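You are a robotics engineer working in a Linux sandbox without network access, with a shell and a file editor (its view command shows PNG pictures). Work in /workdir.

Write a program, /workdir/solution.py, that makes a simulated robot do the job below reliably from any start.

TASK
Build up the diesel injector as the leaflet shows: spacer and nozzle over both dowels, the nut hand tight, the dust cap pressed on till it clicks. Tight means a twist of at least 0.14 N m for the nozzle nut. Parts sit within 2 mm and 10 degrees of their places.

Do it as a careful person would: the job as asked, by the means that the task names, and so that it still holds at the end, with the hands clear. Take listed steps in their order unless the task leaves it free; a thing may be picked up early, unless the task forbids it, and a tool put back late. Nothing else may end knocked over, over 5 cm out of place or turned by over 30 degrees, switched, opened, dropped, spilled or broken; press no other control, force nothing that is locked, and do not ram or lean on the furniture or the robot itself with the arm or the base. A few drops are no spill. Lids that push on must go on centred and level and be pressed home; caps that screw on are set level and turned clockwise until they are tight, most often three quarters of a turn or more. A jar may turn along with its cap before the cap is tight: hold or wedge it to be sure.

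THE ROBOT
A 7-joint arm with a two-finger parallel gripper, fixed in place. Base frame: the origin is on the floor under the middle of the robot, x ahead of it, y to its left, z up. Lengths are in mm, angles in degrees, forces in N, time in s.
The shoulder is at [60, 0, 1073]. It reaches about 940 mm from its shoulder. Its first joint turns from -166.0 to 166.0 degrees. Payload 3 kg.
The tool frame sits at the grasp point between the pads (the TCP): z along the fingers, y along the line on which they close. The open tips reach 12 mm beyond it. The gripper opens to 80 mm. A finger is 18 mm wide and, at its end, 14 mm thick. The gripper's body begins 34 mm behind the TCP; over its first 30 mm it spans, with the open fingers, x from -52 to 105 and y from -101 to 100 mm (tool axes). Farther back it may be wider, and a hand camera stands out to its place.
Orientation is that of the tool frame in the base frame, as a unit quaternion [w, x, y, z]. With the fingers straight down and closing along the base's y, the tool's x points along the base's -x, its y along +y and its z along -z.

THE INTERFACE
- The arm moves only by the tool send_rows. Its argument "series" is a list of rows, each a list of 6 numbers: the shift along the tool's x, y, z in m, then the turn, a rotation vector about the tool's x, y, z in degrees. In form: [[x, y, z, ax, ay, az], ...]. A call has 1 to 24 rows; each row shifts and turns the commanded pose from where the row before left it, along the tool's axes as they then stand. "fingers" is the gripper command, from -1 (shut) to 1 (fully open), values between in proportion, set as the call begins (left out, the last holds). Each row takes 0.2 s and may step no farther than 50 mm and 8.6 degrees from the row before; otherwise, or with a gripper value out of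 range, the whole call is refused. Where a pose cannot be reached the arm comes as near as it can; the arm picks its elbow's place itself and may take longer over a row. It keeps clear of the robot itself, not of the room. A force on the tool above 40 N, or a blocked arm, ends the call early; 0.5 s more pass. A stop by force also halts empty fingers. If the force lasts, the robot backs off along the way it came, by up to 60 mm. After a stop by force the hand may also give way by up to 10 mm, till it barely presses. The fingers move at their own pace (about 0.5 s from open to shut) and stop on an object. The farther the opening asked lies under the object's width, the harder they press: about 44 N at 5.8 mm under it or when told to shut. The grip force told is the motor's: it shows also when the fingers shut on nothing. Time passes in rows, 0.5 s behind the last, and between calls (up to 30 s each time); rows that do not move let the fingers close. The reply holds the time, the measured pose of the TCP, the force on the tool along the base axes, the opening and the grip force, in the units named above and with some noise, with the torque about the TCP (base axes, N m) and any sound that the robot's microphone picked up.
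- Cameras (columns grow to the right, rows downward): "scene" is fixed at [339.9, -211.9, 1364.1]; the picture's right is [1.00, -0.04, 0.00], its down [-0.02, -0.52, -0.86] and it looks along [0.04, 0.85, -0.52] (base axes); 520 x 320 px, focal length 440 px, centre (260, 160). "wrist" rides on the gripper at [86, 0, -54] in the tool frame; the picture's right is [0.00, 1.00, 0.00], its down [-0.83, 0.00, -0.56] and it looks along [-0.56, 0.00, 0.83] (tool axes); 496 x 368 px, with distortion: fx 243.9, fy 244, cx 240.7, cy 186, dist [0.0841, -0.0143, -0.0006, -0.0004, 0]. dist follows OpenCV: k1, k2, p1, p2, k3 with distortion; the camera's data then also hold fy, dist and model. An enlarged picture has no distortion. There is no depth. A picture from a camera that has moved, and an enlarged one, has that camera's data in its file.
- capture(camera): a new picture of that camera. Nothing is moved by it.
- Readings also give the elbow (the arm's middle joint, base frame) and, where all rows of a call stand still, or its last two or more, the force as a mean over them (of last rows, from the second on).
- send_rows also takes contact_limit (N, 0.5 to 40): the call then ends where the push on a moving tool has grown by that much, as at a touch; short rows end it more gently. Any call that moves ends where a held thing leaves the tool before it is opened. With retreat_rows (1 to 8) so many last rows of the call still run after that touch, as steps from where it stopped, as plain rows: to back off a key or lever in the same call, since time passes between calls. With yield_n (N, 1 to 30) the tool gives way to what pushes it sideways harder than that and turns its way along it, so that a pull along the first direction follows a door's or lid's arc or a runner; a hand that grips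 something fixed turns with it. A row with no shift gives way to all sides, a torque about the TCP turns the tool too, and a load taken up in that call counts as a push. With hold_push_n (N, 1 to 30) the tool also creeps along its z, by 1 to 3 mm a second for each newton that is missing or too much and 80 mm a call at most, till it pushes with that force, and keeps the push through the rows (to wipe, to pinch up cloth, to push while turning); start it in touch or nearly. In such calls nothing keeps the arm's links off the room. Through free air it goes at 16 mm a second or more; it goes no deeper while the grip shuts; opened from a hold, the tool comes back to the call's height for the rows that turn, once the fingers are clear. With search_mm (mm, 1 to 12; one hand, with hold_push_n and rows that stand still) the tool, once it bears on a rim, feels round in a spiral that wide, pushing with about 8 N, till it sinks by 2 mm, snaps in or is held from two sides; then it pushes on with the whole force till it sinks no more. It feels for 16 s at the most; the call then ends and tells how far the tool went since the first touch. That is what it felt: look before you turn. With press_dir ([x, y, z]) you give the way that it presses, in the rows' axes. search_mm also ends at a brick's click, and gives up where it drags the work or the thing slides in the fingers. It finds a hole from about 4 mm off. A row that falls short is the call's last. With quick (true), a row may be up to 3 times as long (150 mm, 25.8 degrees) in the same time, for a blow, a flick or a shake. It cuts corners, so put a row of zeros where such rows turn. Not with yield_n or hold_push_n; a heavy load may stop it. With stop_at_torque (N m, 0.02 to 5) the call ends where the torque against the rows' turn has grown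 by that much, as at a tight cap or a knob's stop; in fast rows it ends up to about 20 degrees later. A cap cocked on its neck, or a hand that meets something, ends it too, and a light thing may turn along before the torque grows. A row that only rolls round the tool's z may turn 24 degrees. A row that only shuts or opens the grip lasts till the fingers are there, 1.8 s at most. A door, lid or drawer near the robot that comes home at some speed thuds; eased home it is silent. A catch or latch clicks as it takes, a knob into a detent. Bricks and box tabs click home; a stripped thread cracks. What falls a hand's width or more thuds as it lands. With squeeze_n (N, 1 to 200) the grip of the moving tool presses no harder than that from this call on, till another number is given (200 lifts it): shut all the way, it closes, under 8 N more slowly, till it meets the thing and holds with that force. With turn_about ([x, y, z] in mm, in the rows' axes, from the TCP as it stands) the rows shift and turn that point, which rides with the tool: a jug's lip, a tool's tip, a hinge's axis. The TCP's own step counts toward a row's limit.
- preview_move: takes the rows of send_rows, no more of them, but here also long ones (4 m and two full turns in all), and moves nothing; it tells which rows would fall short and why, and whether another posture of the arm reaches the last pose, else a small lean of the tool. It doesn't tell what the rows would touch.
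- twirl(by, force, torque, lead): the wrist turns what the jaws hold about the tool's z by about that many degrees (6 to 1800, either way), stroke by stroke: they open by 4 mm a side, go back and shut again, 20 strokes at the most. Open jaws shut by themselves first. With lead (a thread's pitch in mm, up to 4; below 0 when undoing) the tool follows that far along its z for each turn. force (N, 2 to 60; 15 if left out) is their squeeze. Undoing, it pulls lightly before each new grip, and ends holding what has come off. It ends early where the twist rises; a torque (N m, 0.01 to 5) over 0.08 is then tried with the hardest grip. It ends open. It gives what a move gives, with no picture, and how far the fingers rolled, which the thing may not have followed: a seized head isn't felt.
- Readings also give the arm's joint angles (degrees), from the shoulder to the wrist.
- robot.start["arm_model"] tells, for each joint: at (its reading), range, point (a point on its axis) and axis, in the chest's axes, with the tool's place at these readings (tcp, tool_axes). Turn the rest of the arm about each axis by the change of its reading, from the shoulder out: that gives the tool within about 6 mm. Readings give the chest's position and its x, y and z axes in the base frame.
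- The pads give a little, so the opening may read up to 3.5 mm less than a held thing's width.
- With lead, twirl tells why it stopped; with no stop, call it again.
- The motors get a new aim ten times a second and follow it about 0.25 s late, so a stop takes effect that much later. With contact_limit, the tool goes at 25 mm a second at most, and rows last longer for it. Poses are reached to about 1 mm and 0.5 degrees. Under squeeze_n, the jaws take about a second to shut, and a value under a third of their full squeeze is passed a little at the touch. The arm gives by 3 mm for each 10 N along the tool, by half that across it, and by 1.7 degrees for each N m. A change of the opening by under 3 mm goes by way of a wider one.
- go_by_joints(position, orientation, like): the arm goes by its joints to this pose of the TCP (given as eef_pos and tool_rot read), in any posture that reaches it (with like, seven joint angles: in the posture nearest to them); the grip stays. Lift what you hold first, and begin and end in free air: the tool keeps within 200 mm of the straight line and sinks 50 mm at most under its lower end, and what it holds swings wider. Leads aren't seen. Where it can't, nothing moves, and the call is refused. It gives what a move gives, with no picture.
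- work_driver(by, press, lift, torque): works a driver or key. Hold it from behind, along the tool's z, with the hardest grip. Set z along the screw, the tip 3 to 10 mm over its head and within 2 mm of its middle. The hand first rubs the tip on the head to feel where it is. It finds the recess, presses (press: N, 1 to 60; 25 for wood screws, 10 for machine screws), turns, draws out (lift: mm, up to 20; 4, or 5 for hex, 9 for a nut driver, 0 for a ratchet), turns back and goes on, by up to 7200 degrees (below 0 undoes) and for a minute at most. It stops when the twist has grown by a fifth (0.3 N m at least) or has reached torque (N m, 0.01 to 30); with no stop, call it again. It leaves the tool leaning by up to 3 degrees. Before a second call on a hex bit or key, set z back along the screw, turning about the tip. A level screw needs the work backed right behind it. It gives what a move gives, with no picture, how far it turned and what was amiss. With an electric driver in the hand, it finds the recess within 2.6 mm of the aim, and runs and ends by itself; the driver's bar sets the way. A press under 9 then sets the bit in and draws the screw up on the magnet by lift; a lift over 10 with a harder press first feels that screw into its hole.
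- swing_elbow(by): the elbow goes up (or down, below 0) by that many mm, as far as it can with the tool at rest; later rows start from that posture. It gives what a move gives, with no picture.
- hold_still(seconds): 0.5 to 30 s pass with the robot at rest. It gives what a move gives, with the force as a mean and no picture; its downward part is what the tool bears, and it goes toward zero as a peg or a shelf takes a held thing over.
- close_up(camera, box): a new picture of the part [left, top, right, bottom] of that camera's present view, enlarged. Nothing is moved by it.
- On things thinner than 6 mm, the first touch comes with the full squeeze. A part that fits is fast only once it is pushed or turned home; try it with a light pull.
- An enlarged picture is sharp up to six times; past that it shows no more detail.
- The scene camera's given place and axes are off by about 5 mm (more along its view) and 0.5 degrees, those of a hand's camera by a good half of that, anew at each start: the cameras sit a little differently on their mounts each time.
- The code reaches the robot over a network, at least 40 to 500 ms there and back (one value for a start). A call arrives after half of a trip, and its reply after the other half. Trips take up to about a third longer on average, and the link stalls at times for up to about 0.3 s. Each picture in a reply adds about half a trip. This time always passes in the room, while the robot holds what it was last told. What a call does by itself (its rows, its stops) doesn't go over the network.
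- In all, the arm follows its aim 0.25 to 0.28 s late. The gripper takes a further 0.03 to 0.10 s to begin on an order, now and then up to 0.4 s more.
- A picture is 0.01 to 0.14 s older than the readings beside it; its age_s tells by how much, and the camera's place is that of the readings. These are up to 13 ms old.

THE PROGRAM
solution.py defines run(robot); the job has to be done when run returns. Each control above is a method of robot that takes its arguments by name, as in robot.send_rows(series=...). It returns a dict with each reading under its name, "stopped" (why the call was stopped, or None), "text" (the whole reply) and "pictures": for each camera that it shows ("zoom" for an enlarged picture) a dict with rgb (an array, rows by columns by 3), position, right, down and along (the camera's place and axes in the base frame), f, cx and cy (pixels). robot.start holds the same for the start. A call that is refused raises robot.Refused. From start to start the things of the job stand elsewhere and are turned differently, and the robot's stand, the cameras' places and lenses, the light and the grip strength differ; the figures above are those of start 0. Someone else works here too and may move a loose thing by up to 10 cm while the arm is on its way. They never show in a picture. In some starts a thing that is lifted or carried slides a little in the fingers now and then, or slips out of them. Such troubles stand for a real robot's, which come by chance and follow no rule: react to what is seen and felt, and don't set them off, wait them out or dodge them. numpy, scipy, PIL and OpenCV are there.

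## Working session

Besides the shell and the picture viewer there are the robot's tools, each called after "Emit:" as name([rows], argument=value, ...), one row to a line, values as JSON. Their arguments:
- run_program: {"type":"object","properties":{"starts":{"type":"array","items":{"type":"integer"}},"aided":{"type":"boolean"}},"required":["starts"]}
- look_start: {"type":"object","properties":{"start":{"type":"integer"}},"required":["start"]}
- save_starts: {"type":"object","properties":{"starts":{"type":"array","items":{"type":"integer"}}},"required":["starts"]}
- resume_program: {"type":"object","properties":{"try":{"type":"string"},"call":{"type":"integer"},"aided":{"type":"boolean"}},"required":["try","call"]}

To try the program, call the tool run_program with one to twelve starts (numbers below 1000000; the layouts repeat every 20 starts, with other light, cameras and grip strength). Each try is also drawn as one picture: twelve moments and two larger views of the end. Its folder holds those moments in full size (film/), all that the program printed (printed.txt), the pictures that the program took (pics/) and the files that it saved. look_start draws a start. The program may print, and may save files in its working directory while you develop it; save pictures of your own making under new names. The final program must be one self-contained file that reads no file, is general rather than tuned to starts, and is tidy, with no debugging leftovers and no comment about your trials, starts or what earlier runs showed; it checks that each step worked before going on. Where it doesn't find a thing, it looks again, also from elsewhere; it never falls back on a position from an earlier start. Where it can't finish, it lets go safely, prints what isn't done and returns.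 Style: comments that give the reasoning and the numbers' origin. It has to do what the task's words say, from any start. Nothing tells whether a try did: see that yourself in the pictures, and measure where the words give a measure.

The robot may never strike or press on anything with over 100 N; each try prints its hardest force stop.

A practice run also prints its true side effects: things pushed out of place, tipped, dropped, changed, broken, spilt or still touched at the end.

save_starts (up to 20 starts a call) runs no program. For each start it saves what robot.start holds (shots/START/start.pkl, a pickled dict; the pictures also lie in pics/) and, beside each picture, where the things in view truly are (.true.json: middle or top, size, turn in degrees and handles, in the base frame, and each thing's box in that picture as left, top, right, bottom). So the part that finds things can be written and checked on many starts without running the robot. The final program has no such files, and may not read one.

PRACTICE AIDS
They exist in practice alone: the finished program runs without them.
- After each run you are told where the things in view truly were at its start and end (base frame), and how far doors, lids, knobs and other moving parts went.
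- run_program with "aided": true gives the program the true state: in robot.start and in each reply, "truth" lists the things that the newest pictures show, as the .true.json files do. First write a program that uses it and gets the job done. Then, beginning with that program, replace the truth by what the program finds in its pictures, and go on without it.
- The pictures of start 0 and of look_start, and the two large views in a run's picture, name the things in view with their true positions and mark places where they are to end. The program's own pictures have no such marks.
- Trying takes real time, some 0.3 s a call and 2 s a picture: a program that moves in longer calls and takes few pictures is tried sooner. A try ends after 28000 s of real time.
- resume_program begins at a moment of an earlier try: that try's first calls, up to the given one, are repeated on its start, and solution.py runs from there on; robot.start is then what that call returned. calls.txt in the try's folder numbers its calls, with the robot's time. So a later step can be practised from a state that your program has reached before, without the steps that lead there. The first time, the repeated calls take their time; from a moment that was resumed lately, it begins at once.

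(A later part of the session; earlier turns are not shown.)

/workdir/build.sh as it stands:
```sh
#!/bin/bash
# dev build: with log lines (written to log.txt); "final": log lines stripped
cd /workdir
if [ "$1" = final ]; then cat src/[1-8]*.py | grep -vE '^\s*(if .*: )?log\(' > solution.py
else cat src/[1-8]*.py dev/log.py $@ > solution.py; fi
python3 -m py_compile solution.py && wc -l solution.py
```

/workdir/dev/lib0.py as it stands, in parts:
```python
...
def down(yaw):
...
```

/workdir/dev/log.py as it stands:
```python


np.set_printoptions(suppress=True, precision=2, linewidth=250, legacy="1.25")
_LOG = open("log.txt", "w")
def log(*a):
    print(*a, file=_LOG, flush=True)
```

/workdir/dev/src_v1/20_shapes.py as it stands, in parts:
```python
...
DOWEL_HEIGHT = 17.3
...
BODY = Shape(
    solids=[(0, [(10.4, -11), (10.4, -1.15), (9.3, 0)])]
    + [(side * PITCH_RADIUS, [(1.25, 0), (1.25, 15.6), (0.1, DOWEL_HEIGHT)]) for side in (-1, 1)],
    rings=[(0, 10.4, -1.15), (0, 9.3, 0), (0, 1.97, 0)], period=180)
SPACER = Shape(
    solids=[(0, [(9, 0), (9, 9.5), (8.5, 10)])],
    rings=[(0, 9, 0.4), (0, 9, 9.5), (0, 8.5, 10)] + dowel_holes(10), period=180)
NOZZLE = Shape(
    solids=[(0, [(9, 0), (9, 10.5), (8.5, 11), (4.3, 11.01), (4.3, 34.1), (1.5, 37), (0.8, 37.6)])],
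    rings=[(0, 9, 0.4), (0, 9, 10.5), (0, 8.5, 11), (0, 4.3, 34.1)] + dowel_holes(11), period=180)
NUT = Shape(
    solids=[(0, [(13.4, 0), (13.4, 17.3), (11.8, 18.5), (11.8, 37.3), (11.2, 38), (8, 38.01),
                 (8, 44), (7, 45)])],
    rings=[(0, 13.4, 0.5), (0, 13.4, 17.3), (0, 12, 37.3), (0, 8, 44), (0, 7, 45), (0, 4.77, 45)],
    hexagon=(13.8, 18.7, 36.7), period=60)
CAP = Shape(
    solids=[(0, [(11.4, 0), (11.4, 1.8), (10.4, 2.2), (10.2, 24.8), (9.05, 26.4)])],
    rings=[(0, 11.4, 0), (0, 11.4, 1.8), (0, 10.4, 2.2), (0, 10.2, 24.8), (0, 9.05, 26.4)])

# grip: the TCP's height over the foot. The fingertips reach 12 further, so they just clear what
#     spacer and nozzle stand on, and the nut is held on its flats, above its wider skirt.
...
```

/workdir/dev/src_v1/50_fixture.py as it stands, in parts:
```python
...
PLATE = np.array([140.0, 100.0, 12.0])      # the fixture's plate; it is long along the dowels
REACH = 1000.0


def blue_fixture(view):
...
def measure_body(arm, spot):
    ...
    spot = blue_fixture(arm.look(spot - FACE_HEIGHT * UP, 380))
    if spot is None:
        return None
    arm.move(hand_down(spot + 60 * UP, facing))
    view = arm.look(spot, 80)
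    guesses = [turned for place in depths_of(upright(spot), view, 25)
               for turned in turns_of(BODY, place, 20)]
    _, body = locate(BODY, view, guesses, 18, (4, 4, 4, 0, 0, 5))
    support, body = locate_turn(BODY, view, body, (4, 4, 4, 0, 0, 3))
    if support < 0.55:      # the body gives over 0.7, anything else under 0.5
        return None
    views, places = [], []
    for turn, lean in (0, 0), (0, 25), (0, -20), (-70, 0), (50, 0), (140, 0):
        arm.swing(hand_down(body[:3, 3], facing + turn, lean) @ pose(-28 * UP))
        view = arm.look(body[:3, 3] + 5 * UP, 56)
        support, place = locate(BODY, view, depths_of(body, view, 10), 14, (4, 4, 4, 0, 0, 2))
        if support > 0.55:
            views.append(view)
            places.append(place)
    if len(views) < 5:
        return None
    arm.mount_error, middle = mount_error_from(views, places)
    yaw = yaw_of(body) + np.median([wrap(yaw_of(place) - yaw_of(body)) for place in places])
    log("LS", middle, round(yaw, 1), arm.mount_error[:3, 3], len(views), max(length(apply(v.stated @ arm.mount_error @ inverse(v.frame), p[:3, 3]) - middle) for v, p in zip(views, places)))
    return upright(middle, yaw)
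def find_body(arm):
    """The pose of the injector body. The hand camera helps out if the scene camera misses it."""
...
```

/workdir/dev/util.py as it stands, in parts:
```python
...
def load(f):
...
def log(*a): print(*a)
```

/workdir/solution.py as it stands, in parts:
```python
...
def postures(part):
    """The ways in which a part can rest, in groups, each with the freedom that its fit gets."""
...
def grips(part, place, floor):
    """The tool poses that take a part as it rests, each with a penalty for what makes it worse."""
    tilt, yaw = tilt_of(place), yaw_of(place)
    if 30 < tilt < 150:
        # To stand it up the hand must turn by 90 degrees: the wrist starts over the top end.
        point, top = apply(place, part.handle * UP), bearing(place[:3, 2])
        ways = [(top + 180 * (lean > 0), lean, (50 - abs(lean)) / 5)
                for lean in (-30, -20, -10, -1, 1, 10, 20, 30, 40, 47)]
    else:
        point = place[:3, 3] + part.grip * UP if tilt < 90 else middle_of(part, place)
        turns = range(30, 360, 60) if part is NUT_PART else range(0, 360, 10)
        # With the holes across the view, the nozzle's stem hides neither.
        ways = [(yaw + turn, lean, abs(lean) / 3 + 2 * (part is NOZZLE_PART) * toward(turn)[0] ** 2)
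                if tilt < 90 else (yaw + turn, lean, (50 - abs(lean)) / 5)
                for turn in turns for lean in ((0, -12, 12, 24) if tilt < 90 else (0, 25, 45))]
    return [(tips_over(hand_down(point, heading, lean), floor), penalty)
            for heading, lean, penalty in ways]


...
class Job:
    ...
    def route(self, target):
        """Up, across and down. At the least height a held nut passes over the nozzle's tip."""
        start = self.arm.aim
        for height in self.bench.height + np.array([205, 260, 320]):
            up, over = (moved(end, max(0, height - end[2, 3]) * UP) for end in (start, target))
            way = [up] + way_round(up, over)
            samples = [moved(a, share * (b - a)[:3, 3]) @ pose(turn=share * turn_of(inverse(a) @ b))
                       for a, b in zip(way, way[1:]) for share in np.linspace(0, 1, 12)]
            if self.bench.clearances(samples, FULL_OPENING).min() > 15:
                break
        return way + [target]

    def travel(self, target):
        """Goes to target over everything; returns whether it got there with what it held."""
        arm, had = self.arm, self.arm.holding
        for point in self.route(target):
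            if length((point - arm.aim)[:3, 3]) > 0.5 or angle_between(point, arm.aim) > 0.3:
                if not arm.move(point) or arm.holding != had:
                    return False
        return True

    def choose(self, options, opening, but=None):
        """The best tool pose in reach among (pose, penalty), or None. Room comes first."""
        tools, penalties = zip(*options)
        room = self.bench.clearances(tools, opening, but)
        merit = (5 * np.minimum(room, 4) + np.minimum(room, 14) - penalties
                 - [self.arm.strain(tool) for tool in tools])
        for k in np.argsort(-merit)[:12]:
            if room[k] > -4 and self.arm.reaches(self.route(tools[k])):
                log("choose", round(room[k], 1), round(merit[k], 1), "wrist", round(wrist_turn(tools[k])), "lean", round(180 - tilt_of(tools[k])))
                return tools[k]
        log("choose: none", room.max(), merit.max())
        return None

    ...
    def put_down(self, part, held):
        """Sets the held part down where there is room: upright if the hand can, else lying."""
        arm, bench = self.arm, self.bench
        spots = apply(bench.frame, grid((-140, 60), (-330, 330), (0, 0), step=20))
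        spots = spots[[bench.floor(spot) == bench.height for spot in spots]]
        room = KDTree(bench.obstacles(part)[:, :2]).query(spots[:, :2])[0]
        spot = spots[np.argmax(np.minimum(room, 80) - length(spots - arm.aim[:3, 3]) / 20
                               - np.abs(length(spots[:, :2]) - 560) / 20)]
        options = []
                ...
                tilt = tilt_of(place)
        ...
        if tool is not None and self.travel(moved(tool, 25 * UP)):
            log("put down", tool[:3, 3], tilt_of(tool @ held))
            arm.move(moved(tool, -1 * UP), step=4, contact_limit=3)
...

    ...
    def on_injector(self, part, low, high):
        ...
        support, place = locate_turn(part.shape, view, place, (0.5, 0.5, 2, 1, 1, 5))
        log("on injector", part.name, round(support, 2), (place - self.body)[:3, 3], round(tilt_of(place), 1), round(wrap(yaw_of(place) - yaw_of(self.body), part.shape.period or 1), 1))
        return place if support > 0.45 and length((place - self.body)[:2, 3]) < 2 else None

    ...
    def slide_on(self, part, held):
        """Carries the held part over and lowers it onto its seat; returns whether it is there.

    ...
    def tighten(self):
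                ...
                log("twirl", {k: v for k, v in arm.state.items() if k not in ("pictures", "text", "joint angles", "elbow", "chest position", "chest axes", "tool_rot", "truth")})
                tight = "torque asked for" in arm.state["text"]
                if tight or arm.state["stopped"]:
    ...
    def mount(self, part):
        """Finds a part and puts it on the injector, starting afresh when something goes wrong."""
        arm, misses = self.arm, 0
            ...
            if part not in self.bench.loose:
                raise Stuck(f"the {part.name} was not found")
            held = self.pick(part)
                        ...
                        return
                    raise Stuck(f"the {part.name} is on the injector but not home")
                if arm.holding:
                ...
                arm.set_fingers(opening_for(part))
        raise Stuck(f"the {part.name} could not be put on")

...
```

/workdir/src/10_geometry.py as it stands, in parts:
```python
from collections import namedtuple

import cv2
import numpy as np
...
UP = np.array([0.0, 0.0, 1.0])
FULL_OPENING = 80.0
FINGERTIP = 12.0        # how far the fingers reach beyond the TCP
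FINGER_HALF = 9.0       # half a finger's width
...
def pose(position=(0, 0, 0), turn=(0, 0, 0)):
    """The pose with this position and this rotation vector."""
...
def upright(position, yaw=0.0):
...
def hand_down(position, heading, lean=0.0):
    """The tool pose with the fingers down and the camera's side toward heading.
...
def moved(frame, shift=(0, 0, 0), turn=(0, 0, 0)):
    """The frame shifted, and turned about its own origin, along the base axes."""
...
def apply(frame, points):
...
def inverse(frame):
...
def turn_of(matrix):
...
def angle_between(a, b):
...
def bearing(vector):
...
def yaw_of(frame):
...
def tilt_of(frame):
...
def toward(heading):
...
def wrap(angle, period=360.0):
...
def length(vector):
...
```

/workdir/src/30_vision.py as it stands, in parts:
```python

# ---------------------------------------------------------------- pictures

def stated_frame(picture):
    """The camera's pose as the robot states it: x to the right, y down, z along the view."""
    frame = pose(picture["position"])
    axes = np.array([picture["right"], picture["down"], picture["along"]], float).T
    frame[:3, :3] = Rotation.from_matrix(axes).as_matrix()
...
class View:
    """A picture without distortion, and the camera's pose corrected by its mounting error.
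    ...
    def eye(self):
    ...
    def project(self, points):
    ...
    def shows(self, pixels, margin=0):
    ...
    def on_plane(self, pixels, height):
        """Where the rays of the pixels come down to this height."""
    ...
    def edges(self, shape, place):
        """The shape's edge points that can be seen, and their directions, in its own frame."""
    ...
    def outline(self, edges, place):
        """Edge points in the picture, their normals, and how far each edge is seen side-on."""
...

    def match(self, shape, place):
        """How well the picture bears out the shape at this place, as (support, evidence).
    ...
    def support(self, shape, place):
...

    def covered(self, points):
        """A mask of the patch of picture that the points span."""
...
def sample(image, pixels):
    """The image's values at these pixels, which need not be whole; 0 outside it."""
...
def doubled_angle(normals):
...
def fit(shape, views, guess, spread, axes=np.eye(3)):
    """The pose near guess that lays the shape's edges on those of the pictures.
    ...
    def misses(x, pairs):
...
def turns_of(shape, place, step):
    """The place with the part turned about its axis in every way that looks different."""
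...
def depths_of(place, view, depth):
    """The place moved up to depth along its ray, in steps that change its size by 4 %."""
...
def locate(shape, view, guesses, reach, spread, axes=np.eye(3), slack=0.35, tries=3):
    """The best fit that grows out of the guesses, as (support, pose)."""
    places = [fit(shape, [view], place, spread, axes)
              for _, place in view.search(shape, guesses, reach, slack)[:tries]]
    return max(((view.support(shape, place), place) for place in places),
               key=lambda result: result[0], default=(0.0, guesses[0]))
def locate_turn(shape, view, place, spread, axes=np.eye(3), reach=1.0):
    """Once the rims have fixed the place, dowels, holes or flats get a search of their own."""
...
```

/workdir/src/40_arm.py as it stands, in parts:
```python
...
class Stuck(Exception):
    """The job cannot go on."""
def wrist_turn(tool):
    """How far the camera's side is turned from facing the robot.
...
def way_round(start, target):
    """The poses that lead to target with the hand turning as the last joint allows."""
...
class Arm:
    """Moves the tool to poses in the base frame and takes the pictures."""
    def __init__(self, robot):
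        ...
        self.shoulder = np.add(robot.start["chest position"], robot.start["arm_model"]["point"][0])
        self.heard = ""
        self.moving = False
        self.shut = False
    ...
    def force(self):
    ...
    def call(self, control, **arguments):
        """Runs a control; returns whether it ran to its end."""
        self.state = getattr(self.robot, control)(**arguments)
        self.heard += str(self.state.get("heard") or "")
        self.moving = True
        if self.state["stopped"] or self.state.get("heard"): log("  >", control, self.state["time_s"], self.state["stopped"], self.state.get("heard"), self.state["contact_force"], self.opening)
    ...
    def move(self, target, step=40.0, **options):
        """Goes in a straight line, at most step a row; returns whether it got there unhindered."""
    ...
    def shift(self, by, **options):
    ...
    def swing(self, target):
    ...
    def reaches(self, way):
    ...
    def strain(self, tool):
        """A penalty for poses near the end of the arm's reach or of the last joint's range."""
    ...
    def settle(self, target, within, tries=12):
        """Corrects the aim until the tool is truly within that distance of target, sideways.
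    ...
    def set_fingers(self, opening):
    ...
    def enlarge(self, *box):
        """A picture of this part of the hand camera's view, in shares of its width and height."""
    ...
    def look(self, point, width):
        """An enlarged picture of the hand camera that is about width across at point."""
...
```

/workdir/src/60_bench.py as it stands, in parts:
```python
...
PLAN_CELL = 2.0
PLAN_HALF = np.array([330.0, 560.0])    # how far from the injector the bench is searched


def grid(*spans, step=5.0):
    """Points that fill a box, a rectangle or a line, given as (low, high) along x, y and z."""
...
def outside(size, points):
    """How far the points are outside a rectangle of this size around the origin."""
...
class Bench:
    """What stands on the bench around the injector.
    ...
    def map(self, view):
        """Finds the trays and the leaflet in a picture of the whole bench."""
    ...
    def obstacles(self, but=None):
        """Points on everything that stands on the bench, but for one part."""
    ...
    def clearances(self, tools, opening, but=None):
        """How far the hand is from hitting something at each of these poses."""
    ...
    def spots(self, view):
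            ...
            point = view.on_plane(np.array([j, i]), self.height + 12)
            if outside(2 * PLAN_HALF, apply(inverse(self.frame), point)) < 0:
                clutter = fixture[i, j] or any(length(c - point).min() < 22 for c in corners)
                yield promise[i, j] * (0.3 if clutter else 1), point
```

```bash
cd /workdir && python3 - <<'E'
p='src/30_vision.py'; s=open(p).read()
a=s.index('    def match(self'); b=s.index('    def covered(self')
s=s[:a]+'''    def score(self, shape, place):
        """How well the picture bears out the shape at this place: SEEN and more for a true one.

        Up to 1 comes from the edges that run in the worst direction, so a straight edge such as
        the bench's earns nothing. About 0.5 more comes with the amount of edge explained, so a
        whole nut wins over a spacer that fits a highlight on it.
        """
        pixels, normals, weight = self.outline(self.edges(shape, place), place)
        if self.shows(pixels).sum() < 20:
            return 0.0
        found = (sample(self.field, pixels) * doubled_angle(normals)).sum(1)
        ways = np.array([toward(angle)[:2] for angle in range(0, 180, 15)])
        shares = weight * (ways @ normals.T) ** 2
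        return (shares @ found / shares.sum(1)).min() + weight @ (found - 0.4) / 250

'''+s[b:]
s=s.replace("view.support(shape, place)","view.score(shape, place)").replace("as (support, pose)","as (score, pose)")
s=s.replace('''# ---------------------------------------------------------------- pictures
''','''# ---------------------------------------------------------------- pictures

SEEN = 0.8      # clutter such as bolt heads and tray corners scores under 0.75
CLEAR = 1.0     # no other part or posture scores this much by mistake

''')
open(p,'w').write(s)
p='src/20_shapes.py'; s=open(p).read()
a=s.index('# grip: the TCP')
s=s[:a]+'''# grip: the TCP's height over the foot. The fingertips reach 12 further: they just clear what the
#     spacer stands on, the nut's skirt and the cap's lip. The nozzle is held by its stem.
# width: that of the part where it is held
# entry, seat: the foot's height over the body's face where the part meets the injector (the
#     dowels' or the nozzle's tip), and where it comes to rest
# slope: by how much its top end droops when it lies on its side
# handle: where along its axis it is taken then
Part = namedtuple("Part", "name shape grip width entry seat slope handle")
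SPACER_PART, NOZZLE_PART, NUT_PART, CAP_PART = PARTS = (
    Part("spacer", SPACER, 13.2, 18, DOWEL_HEIGHT, 0.0, 0, 5),
    Part("nozzle", NOZZLE, 27.0, 14, DOWEL_HEIGHT, 10.0, 11, 27),
    Part("nut", NUT, 33.0, 27, 47.6, -5.9, 3, 30),
    Part("dust cap", CAP, 17.0, 22, 47.6, 27.5, 3, 18))
'''
open(p,'w').write(s)
p='src/10_geometry.py'; s=open(p).read()
s=s.replace("from collections import namedtuple\n","from collections import namedtuple\nfrom itertools import combinations, product\n")
open(p,'w').write(s)
p='src/60_bench.py'; s=open(p).read()
s=s.replace('''            if outside(2 * PLAN_HALF, apply(inverse(self.frame), point)) < 0:
''','''            plan = apply(inverse(self.frame), point)
            if outside(2 * PLAN_HALF, plan) < 0 and plan[0] > FRONT_EDGE:
''')
s=s.replace('''PLAN_HALF = np.array([330.0, 560.0])    # how far from the injector the bench is searched
''','''PLAN_HALF = np.array([330.0, 560.0])    # how far from the injector the bench is searched
FRONT_EDGE = -245.0                     # the bench ends 215 to 235 in front of the injector
''')
open(p,'w').write(s)
E
cat > src/65_finding.py <<'E'


# ---------------------------------------------------------------- telling the loose parts apart

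STANDING = (3, 3, 1.5, 0, 0, 5)     # how far a fit may shift and turn a part that stands
LYING = (3, 3, 2, 6, 6, 6)
Sight = namedtuple("Sight", "score part place")


def lowered(shape, place, floor):
    """The place moved up or down till the part touches the floor."""
    return moved(place, (floor - apply(place, shape.points)[:, 2].min()) * UP)


def middle_of(part, place):
    return apply(place, part.shape.height / 2 * UP)


def lies(place):
    return 30 < tilt_of(place) < 150


def freedom(place):
    return LYING if lies(place) else STANDING


def standing(part):
    yield turns_of(part.shape, np.eye(4), 30)


def fallen(part):
    if part in (NUT_PART, CAP_PART):    # the nozzle can't stand on its tip; the spacer has no up
        yield turns_of(part.shape, pose(turn=(180, 0, 0)), 30)
    on_side = pose(turn=(0, 90 + part.slope, 0))
    yield [upright(0, heading) @ on_side for heading in range(0, 360, 10)]


def sights(bench, view, point, reach, parts, postures):
    """The two best ways in which one of the parts, in one of these postures, fits near point."""
    def on_floor(part, place, near):
        """The place put on the floor there, with its middle on the ray through near."""
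        place = lowered(part.shape, place, bench.floor(near))
        middle = middle_of(part, place)
        return moved(place, view.on_plane(view.project(near), middle[2]) - middle)

    rough = []
    for part in parts:
        for turned in postures(part):
            guesses = [on_floor(part, place, point) for place in turned]
            score, place = locate(part.shape, view, guesses, reach, freedom(turned[0]), slack=1,
                                  tries=2)
            rough.append(Sight(score, part, place))
    for _, part, place in sorted(rough, key=lambda sight: -sight.score)[:2]:
        # Its own floor may be another than that of the point at which the search began.
        place = on_floor(part, place, middle_of(part, place))
        score, place = locate_turn(part.shape, view, place, freedom(place), reach=3)
        yield Sight(score, part, place)


def identify(bench, view, point, reach, parts, may_have_fallen):
    """What rests near point: the believable sights, best first."""
    found = list(sights(bench, view, point, reach, parts, standing))
    if max(sight.score for sight in found) < CLEAR:
        found += sights(bench, view, point, reach, may_have_fallen, fallen)
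    log("  id", point.round(), [(round(s, 2), p.name, round(tilt_of(q))) for s, p, q in found])
    return sorted((sight for sight in found if sight.score > SEEN), key=lambda sight: -sight.score)


def assign(seen):
    """The best choice of one sight for each part, no two of them in the same place.

    From straight above the nozzle looks like the spacer, but the spacer never like the nozzle.
    """
    def apart(choice):
        return all(length(middle_of(a.part, a.place) - middle_of(b.part, b.place)) > 17
                   for a, b in combinations(choice, 2))

    ranked = sorted(seen, key=lambda sight: -sight.score)
    options = [[sight for sight in ranked if sight.part is part][:4] + [None] for part in PARTS]
    choices = ([sight for sight in choice if sight] for choice in product(*options))
    best = max(filter(apart, choices), key=lambda choice: sum(sight.score for sight in choice))
    return {sight.part: sight.place for sight in best}
E
cat > src/70_job.py <<'E'


# ---------------------------------------------------------------- the job

IN_HAND = (3, 1, 3, 1, 4, 4)        # a fit's freedom in the tool's axes: the pads fix y and roll
ON_AXIS = (0.5, 0.5, 2, 1, 1, 5)    # and that of a part on the injector
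TOUCH = 6.0                         # N; well above the noise, and harmless to everything here
# From these places in the bench's frame, and headings, the hand camera looks the bench over.
VIEWPOINTS = (-140, 0, 180), (-110, 190, 160), (-110, -190, 200), (-30, 280, 190), (-30, -280, 170)
VIEWPOINT_HEIGHT = 360.0
NUT_PITCH = 1.5
NUT_TORQUE = 0.25                   # N m; 0.14 is asked for, and the reading is good to about 0.03
# The foot of each part when it is home, from the body's face.
HOME = {SPACER_PART: 0.0, NOZZLE_PART: 10.0, NUT_PART: -12.3, CAP_PART: 26.0}


def opening_for(part):
    return part.width + 12


def grips(part, place):
    """The tool poses that take a part as it rests, each with a penalty for what makes it worse."""
    yaw, ways = yaw_of(place), []
    if lies(place):
        # To stand it up the hand must turn by 90 degrees: the wrist starts over the top end.
        point, top = apply(place, part.handle * UP), bearing(place[:3, 2])
        ways = [(point, top + 180 * (lean > 0), lean, (50 - abs(lean)) / 5)
                for lean in (-30, -20, -10, -1, 1, 10, 20, 30, 40, 47)]
    elif tilt_of(place) > 90:
        # Upside down, it is first laid on its side.
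        ways = [(middle_of(part, place), yaw + turn, lean, (50 - abs(lean)) / 5)
                for turn in range(30, 360, 60) for lean in (-30, 25, 35, 47)]
    else:
        for turn in range(30, 360, 60) if part is NUT_PART else range(0, 360, 10):
            # The fingers hide the nozzle's holes, unless one is in front or they hold it high up.
            hidden = part is NOZZLE_PART and abs(wrap(turn, 180)) > 25
            point = place[:3, 3] + (part.grip + 6 * hidden) * UP
            ways += [(point, yaw + turn, lean, abs(lean) / 2 + 5 * hidden)
                     for lean in (0, -12, 12, 24)]
    floor = apply(place, part.shape.points)[:, 2].min()
    return [(tips_over(hand_down(point, heading, lean), floor), penalty)
            for point, heading, lean, penalty in ways]


def tips_over(tool, floor):
    """The tool pose, raised if need be to keep the fingertips 1.2 above the floor."""
    lowest = apply(tool, [(side * FINGER_HALF, 0, FINGERTIP) for side in (-1, 1)])[:, 2].min()
    return moved(tool, max(0, floor + 1.2 - lowest) * UP)


class Job:
    def __init__(self, arm, body):
        self.arm = arm
        self.body = body
        self.bench = Bench(body)
        self.todo = list(PARTS)
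        self.held = None        # the pose of the held part in the tool's frame
        self.misses = []        # the grips that came to nothing

    # ------------------------------------------------------------ getting about

    def route(self, target):
        """Up, across and down. At the least height a held nut passes over the nozzle's tip."""
        start = self.arm.aim
        for height in self.bench.height + np.array([205, 260, 320]):
            up, over = (moved(end, max(0, height - end[2, 3]) * UP) for end in (start, target))
            way = [up] + way_round(up, over)
            samples = [moved(a, share * (b - a)[:3, 3]) @ pose(turn=share * turn_of(inverse(a) @ b))
                       for a, b in zip(way, way[1:]) for share in np.linspace(0, 1, 12)]
            if self.bench.clearances(samples, FULL_OPENING).min() > 15:
                break
        return way + [target]

    def travel(self, target):
        """Goes to target over everything; returns whether it got there with what it held."""
        arm, had = self.arm, self.arm.holding
        for point in self.route(target):
            if length((point - arm.aim)[:3, 3]) > 0.5 or angle_between(point, arm.aim) > 0.3:
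                if not arm.move(point) or arm.holding != had:
                    return False
        return True

    def choose(self, options, part):
        """The best tool pose in reach among (pose, penalty), or None. Room comes first."""
        tools, penalties = zip(*options)
        room = self.bench.clearances(tools, opening_for(part), but=part)
        merit = 5 * np.minimum(room, 4) + np.minimum(room, 14) - penalties
        for k, tool in enumerate(tools):
            merit[k] -= self.arm.strain(tool) + 10 * sum(
                length((tool - miss)[:3, 3]) < 15 and angle_between(tool, miss) < 15
                for miss in self.misses)
        for k in np.argsort(-merit)[:16]:
            if room[k] > -4 and self.arm.reaches(self.route(tools[k])):
                log("choose", round(room[k], 1), round(merit[k], 1), "wrist", round(wrist_turn(tools[k])), "lean", round(180 - tilt_of(tools[k])), "rank", list(np.argsort(-merit)).index(k))
                return tools[k]
        log("choose: none", room.max(), merit.max())
        return None

    # ------------------------------------------------------------ finding loose parts

    def places_to_look(self):
        """Where the parts were last seen, and then whatever might be one."""
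        yield from [middle_of(part, place) for part, place in self.bench.loose.items()]
        # Four tiles, enlarged twice, cover the part of the view that is free of the fingers.
        spots = [spot for left in (0, 0.48) for top in (0, 0.16)
                 for spot in self.bench.spots(self.arm.enlarge(left, top, left + 0.52, top + 0.52))]
        yield from [point for _, point in sorted(spots, key=lambda spot: -spot[0])[:80]]

    def look_over(self, viewpoint, seen):
        """Looks the bench over from one place and adds to seen till no part is missing."""
        arm, bench, done = self.arm, self.bench, []
        x, y, heading = viewpoint
        if not self.travel(bench.frame @ hand_down((x, y, VIEWPOINT_HEIGHT), heading)):
            return
        if viewpoint is VIEWPOINTS[0]:
            bench.map(arm.enlarge(0, 0, 1, 1))
        for point in self.places_to_look():
            if any(length((point - other)[:2]) < 20 for other in done):
                continue
            view = arm.look(point, 90)
            missing = [part for part in self.todo if part not in assign(seen)]
            found = identify(bench, view, point, 22, self.todo, missing)
            seen += found
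            done += [view.on_plane(view.project(middle_of(part, place)), point[2])
                     for _, part, place in found] or [point]
            if len(assign(seen)) == len(self.todo):
                return

    def survey(self):
        """Finds the loose parts anew, from as many places as it takes."""
        seen, first = [], len(self.misses) // 2
        self.arm.set_fingers(FULL_OPENING)      # out of the way of the leaflet's front edge
        for k in range(len(VIEWPOINTS)):
            self.look_over(VIEWPOINTS[(first + k) % len(VIEWPOINTS)], seen)
            if len(assign(seen)) == len(self.todo):
                break
        self.bench.loose = assign(seen)
        log("survey", self.arm.state["time_s"], k, [(p.name, middle_of(p, q).round().tolist(), round(tilt_of(q))) for p, q in self.bench.loose.items()])

    # ------------------------------------------------------------ taking and putting down

    def pick(self, part, planned):
        """Goes for a loose part with about the planned grip; returns whether it has it."""
        arm, shape, place = self.arm, part.shape, self.bench.loose[part]

        def grip():
            return min((tool for tool, _ in grips(part, place)),
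                       key=lambda tool: angle_between(tool, planned))

        arm.set_fingers(opening_for(part))
        if not self.travel(moved(planned, 55 * UP)):
            return False
        # Someone may have moved it meanwhile; then the room around it has to be checked anew.
        before = middle_of(part, place)
        above = arm.look(before, 60 + shape.height)
        found = identify(self.bench, above, before, 12, self.todo, [part])
        log("above", [(round(s, 2), p.name, middle_of(p, q) - before) for s, p, q in found])
        if not found or found[0].part is not part:
            return False
        place = found[0].place
        if length((grip() - planned)[:3, 3]) > 12 or angle_between(grip(), planned) > 31:
            return False
        if not arm.move(moved(grip(), 12 * UP), contact_limit=TOUCH):
            return False
        # A second look from lower down fixes its height, and shows that it is still there.
        near = arm.look(middle_of(part, place), 30 + shape.height)
        score, seen = locate(shape, near, [place], 6, freedom(place))
        log("near", round(score, 2), (seen - place)[:3, 3])
        if score < SEEN or length((seen - place)[:3, 3]) > 3:
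            return False
        place = fit(shape, [above, near], seen, freedom(place))
        return self.close_on(place, grip())

    def close_on(self, place, grip):
        """Comes down the last bit and grips; returns whether the part is between the fingers."""
        arm = self.arm
        arm.move(grip, step=4, contact_limit=TOUCH)
        if arm.pose[2, 3] > grip[2, 3] + 2.5:
            return False
        arm.set_fingers(0)
        self.held = inverse(arm.pose) @ place
        log("grip", arm.opening, self.held[:3, 3], "at", place[:3, 3], round(yaw_of(place), 1), round(tilt_of(place)))
        return arm.holding

    def look_at_held(self, part):
        """Measures anew how the part sits between the fingers; returns whether it was seen."""
        arm, shape = self.arm, part.shape
        if not arm.holding:
            return False
        axes, expected = arm.pose[:3, :3], arm.pose @ self.held
        view = arm.look(middle_of(part, expected), 30 + 1.2 * shape.height)
        score, place = locate(shape, view, [expected], 1.5, IN_HAND, axes)
        log("held at first", round(score, 2))
        if score < CLEAR:      # it may have slid or tipped between the pads
            guesses = [guess for tip in range(-24, 25, 6)
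                       for guess in depths_of(arm.pose @ pose(turn=(0, tip, 0)) @ self.held, view, 12)]
            _, other = locate(shape, view, guesses, 12, IN_HAND, axes, slack=0.6, tries=4)
            score, place = max((score, place), (score, other), key=lambda result: view.score(shape, result[1]))
        score, place = locate_turn(shape, view, place, IN_HAND, axes)
        log("held", round(score, 2), (inverse(arm.pose) @ place)[:3, 3], turn_of(inverse(arm.pose) @ place @ inverse(self.held)))
        if score > SEEN:
            self.held = inverse(arm.pose) @ place
        return score > SEEN

    def free_spot(self, part):
        """A place on the bare bench with room around it, near the hand and in easy reach."""
        bench = self.bench
        spots = apply(bench.frame, grid((-140, 60), (-330, 330), (0, 0), step=20))
        spots = spots[[bench.floor(spot) == bench.height for spot in spots]]
        room = KDTree(bench.obstacles(part)[:, :2]).query(spots[:, :2])[0]
        return spots[np.argmax(np.minimum(room, 80) - length(spots - self.arm.aim[:3, 3]) / 20
                               - np.abs(length(spots[:, :2]) - 560) / 20)]

    def put_down(self, part):
        """Sets the held part down where there is room: upright if the hand can, else lying."""
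        arm, floor, spot = self.arm, self.bench.height, self.free_spot(part)
        options = []
        for heading, lean in product(range(0, 360, 30), range(-40, 51, 5)):
            place = hand_down(spot, heading, lean) @ self.held
            place = lowered(part.shape, moved(place, spot - middle_of(part, place)), floor)
            # Each part falls back on its foot from a tilt of up to 30 degrees.
            tilt = tilt_of(place)
            penalty = tilt / 3 if tilt < 22 else 25 + abs(tilt - 90) / 3
            options.append((tips_over(place @ inverse(self.held), floor), penalty + abs(lean) / 20))
        tool = self.choose(options, part)
        if tool is not None and self.travel(moved(tool, 25 * UP)):
            log("put down", tool[:3, 3], tilt_of(tool @ self.held))
            arm.move(moved(tool, -1 * UP), step=4, contact_limit=3)
            self.bench.loose[part] = arm.pose @ self.held
            self.let_go(part)
        elif arm.holding:
            raise Stuck(f"there is no way to put the {part.name} down")

    def let_go(self, part):
        self.arm.set_fingers(max(opening_for(part), self.arm.opening))
        self.arm.shift(55 * UP)

    def fetch(self, part):
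        """Takes a part from the bench; returns whether the fingers now hold it upright."""
        self.survey()
        if part not in self.bench.loose:
            raise Stuck(f"the {part.name} was not found")
        grip = self.choose(grips(part, self.bench.loose[part]), part)
        if grip is None:
            raise Stuck(f"the fingers can't get at the {part.name}")
        if not self.pick(part, grip):
            self.misses.append(grip)
            return False
        del self.bench.loose[part]
        if tilt_of(self.arm.pose @ self.held) > 30:
            self.put_down(part)
        return self.arm.holding

    # ------------------------------------------------------------ at the injector

    def on_injector(self, part):
        """The pose of the part if it is on the injector's axis, at whatever height; else None."""
        arm, shape, home = self.arm, part.shape, HOME[part]
        for turn in 0, 50:
            heading = bearing(arm.aim[:3, 1]) + 90 - turn * np.sign(wrist_turn(arm.aim) - 45)
            arm.swing(hand_down(self.body[:3, 3] + (max(home + shape.height, 48) + 30) * UP, heading))
            for top in home + 8, part.entry:
                view = arm.look(self.body[:3, 3] + (home + top + shape.height) / 2 * UP,
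                                35 + 1.2 * shape.height + top - home)
                guesses = [guess for height in np.arange(home, top + 1, 2)
                           for guess in turns_of(shape, moved(self.body, height * UP), 20)]
                _, place = locate(shape, view, guesses, 1.5, ON_AXIS)
                score, place = locate_turn(shape, view, place, ON_AXIS)
                log("on injector", part.name, round(score, 2), (place - self.body)[:3, 3], round(tilt_of(place), 1), round(wrap(yaw_of(place) - yaw_of(self.body), shape.period or 1), 1))
                if score > SEEN and length((place - self.body)[:2, 3]) < 2:
                    return place
        return None

    def grip_on_injector(self, part, place):
        """Goes over the part on the injector and returns the tool pose that takes it."""
        arm = self.arm
        place = moved(place, (self.body - place)[:3, 3] * [1, 1, 0])
        grip, _ = min(grips(part, place), key=lambda way: way[1] + arm.strain(way[0]))
        arm.swing(moved(grip, (arm.aim - grip)[2, 3] * UP))
        arm.move(moved(grip, 5 * UP), contact_limit=TOUCH)
        return grip

    def seated(self, part):
        """The tool poses that put the held part on its seat: two over the dowels, else any."""
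        step = 180 if part.shape.period == 180 else 2
        return [moved(self.body, part.seat * UP, (0, 0, turn)) @ inverse(self.held)
                for turn in range(0, 360, step)]

    def slide_on(self, part):
        """Carries the held part over and lowers it onto its seat; returns whether it is there."""
        arm, rise = self.arm, (part.entry - part.seat) * UP
        target = min(self.seated(part),
                     key=lambda tool: arm.strain(tool) + angle_between(tool, arm.aim) / 200)
        # With 22 to spare it clears the injector even if it has slid down in the fingers.
        if not self.travel(moved(target, rise + 22 * UP)):
            return False
        for _ in range(5):
            # It is measured in the posture in which it goes on: the arm's own errors vary with that.
            for _ in range(3):
                before = target
                if not self.look_at_held(part):
                    return False
                target = min(self.seated(part), key=lambda tool: angle_between(tool, arm.aim))
                if length((target - before)[:3, 3]) + angle_between(target, before) / 4 < 2:
                    break
                arm.move(moved(target, rise + 12 * UP))
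            arm.settle(moved(target, rise + 3 * UP), 0.3)
            log("settled", (arm.pose - arm.aim)[:3, 3])
            if arm.holding:
                arm.move(moved(target, -4 * UP), step=2, contact_limit=TOUCH)
                log("down", (arm.pose - target)[:3, 3], arm.force)
                self.look_at_held(part)
            if not arm.holding:
                return False
            height = (arm.pose @ self.held - self.body)[2, 3] - part.seat
            log("height", round(height, 2))
            if height < (2.5 if part is NUT_PART else 1.2):
                return True
            arm.move(moved(target, rise + 12 * UP))
        return False

    def screw_down(self, nut):
        """Turns the nut clockwise; returns whether the twist rose to the torque."""
        arm = self.arm
        # 2 higher than for carrying, the fingertips stay off the skirt while they follow it down.
        arm.settle(moved(self.grip_on_injector(NUT_PART, nut), 2 * UP), 0.4)
        for _ in range(3):      # the thread is four turns long
            arm.call("twirl", by=1080, force=20, torque=NUT_TORQUE, lead=NUT_PITCH)
            arm.aim = arm.pose
            log("twirl", arm.state["time_s"], arm.pose[:3, 3], arm.state["stopped"])
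            if arm.state["stopped"]:
                break
        return "torque asked for" in arm.state["text"]

    def press_cap(self):
        """Pushes the held cap down till it clicks, with 30 N at the most; returns whether it did."""
        arm, start = self.arm, self.arm.aim
        for _ in range(12):
            if arm.clicked or arm.force[2] > 30:
                break
            arm.shift(-1.5 * UP)
            log("press", (arm.pose - start)[:3, 3], arm.force)
        arm.move(moved(start, 1 * UP))
        return arm.clicked

    def finish(self, part):
        """Brings a part that is on the injector home; returns False if it isn't on it."""
        arm = self.arm
        fast = part in (SPACER_PART, NOZZLE_PART)       # these two only have to be all the way down
        for _ in range(6):
            if part is CAP_PART:
                fast = self.press_cap() if arm.holding else arm.clicked
            self.let_go(part)
            place = self.on_injector(part)
            if place is None:
                return False
            height = (place - self.body)[2, 3]
            if fast and height < HOME[part] + 1.5:
                return True
            if part is NUT_PART and height < part.seat + 2.5:
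                fast = self.screw_down(place)
            elif self.close_on(place, self.grip_on_injector(part, place)):
                if not self.slide_on(part) and arm.holding:
                    self.put_down(part)
                    return False
        raise Stuck(f"the {part.name} is on the injector but not home")

    def mount(self, part):
        """Finds a part and puts it on the injector, starting afresh when something goes wrong."""
        arm, self.misses = self.arm, []
        for _ in range(16):
            if self.fetch(part):
                arm.clicked = False
                if not self.slide_on(part) and arm.holding:
                    self.put_down(part)
                # If it left the fingers over the injector, it may have dropped onto it.
                elif length((arm.pose - self.body)[:2, 3]) < 25 and self.finish(part):
                    return
        raise Stuck(f"the {part.name} could not be put on")

    def do(self):
        while self.todo:
            self.mount(self.todo[0])
            log("DONE", self.todo[0].name, self.arm.state["time_s"])
            self.todo.pop(0)

    def withdraw(self):
        """Puts down what the fingers still hold and takes the hand clear of everything."""
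        if self.arm.holding:
            self.put_down(self.todo[0])
        self.arm.shift(max(0, self.bench.height + 280 - self.arm.aim[2, 3]) * UP)


def run(robot):
    arm, job = Arm(robot), None
    try:
        job = Job(arm, find_body(arm))
        job.do()
    except (Stuck, robot.Refused) as reason:
        names = ", ".join(part.name for part in (job.todo if job else PARTS))
        print(f"Stopped: {reason}. Not done: {names}.")
    if job:
        job.withdraw()
E
python3 - <<'E'
p='/workdir/src/40_arm.py'; s=open(p).read()
s=s.replace('''        self.heard = ""
''','''        self.clicked = False
''')
s=s.replace('''        self.heard += str(self.state.get("heard") or "")
''','''        self.clicked |= any(sound in str(self.state.get("heard")) for sound in ("snap", "click"))
''')
open(p,'w').write(s)
E
cat > dev/t11.py <<'E'
exec(open('/workdir/dev/util.py').read())
# scores of the body in the calibration pictures, and of wrong places
for d in sorted(glob.glob('runs/01[56]_start*'),key=lambda s:int(s.split('start')[1])):
    z=sorted(glob.glob(d+'/pics/*zoom.png'))
    if len(z)<5: continue
    b,E,out,tool=pickle.load(open(d+'/cal.pkl','rb'))
    r=[]
    for f in z[1:8]:
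        v=View(load(f),E); s,p=locate(BODY,v,depths_of(b,v,10),14,(4,4,4,0,0,2)); r.append(f'{s:.2f}/{length((p-b)[:3,3]):.1f}')
    v=View(load(z[1]),E); s,p=locate(BODY,v,turns_of(BODY,moved(b,(0,30,0)),20),8,(4,4,4,0,0,2))
    print(d[9:],*r,'wrong %.2f'%s)
E
python3 dev/t11.py
```

```text
start0 1.04/0.2 0.90/0.3 0.99/0.3 0.91/0.3 0.87/0.3 0.96/0.3 1.05/0.3 wrong -0.21
start1 1.00/0.5 0.91/0.3 0.97/0.4 0.91/0.2 0.93/0.1 0.95/0.1 1.01/0.4 wrong -0.23
start2 1.03/0.5 0.94/0.1 0.94/0.4 0.88/0.4 0.97/0.1 0.86/0.0 0.95/0.2 wrong -0.21
start3 1.00/0.4 0.90/0.2 0.96/0.2 0.88/0.4 1.06/0.3 0.94/0.2 1.04/0.1 wrong -0.20
start4 1.01/0.5 0.93/0.2 0.92/0.4 0.86/0.1 1.01/0.1 1.00/0.1 1.05/0.3 wrong -0.22
start5 1.01/0.4 0.91/0.4 0.96/0.5 0.87/0.6 0.92/0.4 0.96/0.2 1.06/0.1 wrong -0.14
start6 1.03/0.4 0.91/0.1 0.93/0.1 0.94/0.5 0.91/0.3 0.98/0.0 1.03/0.1 wrong -0.22
start7 1.03/0.3 0.89/0.3 0.87/0.3 0.90/0.2 0.95/0.1 0.94/0.3 1.04/0.3 wrong -0.18
start8 1.03/0.5 0.92/0.1 0.88/0.3 0.83/0.2 0.89/0.1 0.95/0.2 1.00/0.3 wrong -0.18
start9 1.06/0.5 0.94/0.3 1.01/0.1 0.94/0.4 0.92/0.3 0.96/0.1 1.05/0.1 wrong -0.23
start11 1.00/0.3 0.93/0.4 1.01/0.1 0.91/0.2 0.96/0.1 0.97/0.2 1.02/0.1 wrong -0.21
start12 1.03/0.6 0.88/0.2 0.98/0.3 0.93/0.1 0.97/0.1 0.98/0.2 1.01/0.1 wrong -0.14
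start13 1.00/0.2 0.86/0.1 0.96/0.2 0.95/0.1 1.00/0.2 0.92/0.3 1.00/0.2 wrong -0.22
start14 1.01/0.3 0.91/0.2 0.98/0.2 0.89/0.4 0.94/0.2 0.95/0.3 1.03/0.1 wrong -0.18
start15 1.06/0.4 0.95/0.2 0.96/0.1 0.95/0.1 0.98/0.2 1.01/0.1 1.06/0.2 wrong -0.21
start16 0.96/0.3 0.89/0.1 0.91/0.1 0.91/0.3 1.00/0.2 0.88/0.2 1.04/0.3 wrong -0.23
start17 1.08/0.4 0.95/0.3 1.00/0.0 0.93/0.1 0.98/0.3 0.98/0.1 1.03/0.2 wrong -0.20
start18 1.00/0.2 0.94/0.2 0.99/0.1 0.94/0.3 0.80/0.1 0.97/0.1 1.04/0.2 wrong -0.23
start19 1.02/0.2 0.89/0.2 1.00/0.3 0.89/0.3 1.01/0.1 0.99/0.2 0.99/0.1 wrong -0.22
```

```bash
cd /workdir && python3 - <<'E'
p='src/50_fixture.py'; s=open(p).read()
s=s.replace('''    support, body = locate_turn(BODY, view, body, (4, 4, 4, 0, 0, 3))
    if support < 0.55:      # the body gives over 0.7, anything else under 0.5
''','''    score, body = locate_turn(BODY, view, body, (4, 4, 4, 0, 0, 3))
    if score < BODY_SEEN:
''')
s=s.replace('''        support, place = locate(BODY''','''        score, place = locate(BODY''').replace("if support > 0.55:","if score > BODY_SEEN:")
s=s.replace("REACH = 1000.0\n","REACH = 1000.0\nBODY_SEEN = 0.65        # it has fewer edges than the parts, and scores from 0.8 up\n")
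open(p,'w').write(s)
E
./build.sh
```

```text
1322 solution.py
```

Emit:
run_program(starts=[0,3])

```text
start 0: the program ran to its end; ended at 459 s after 291 calls; force stops 0; side effects: none; picture: runs/018_start0/film.png
truly, at the start (base frame, mm): spacer disc middle [447.0, 406.0, 745.0], turned 110.0 degrees; injector nozzle middle [506.0, 624.0, 759.0], turned -77.0 degrees; nozzle nut middle [387.0, 477.0, 762.0], turned -130.0 degrees; red dust cap middle [637.0, 489.0, 753.0], turned 179.0 degrees
truly, at the end (base frame, mm): nozzle nut middle [520.0, 477.0, 857.0], turned -61.0 degrees; red dust cap middle [520.0, 477.0, 885.0], turned 68.0 degrees; leaflet middle [644.0, 717.0, 873.0], turned -49.0 degrees; white nozzle tray middle [361.0, 615.0, 746.0], turned -45.0 degrees; white nut tray middle [658.0, 318.0, 746.0], turned -45.0 degrees

start 3: the program ran to its end; ended at 131 s after 99 calls; force stops 0; side effects: none; picture: runs/018_start3/film.png
truly, at the start (base frame, mm): spacer disc middle [324.0, 602.0, 745.0], turned -42.0 degrees; injector nozzle middle [123.0, 455.0, 759.0], turned -85.0 degrees; nozzle nut middle [432.0, 568.0, 762.0], turned -106.0 degrees; red dust cap middle [553.0, 318.0, 757.0], turned 158.0 degrees; white nut tray middle [521.0, 350.0, 746.0], turned -67.0 degrees; white nozzle tray middle [220.0, 614.0, 746.0], turned -79.0 degrees; leaflet middle [636.0, 576.0, 873.0], turned -42.0 degrees
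truly, at the end (base frame, mm): spacer disc middle [53.0, 564.0, 745.0], turned -128.0 degrees; injector nozzle middle [123.0, 455.0, 759.0], turned -85.0 degrees; white nozzle tray middle [220.0, 614.0, 746.0], turned -79.0 degrees
Stopped: there is no way to put the spacer down. Not done: spacer, nozzle, nut, dust cap.
```

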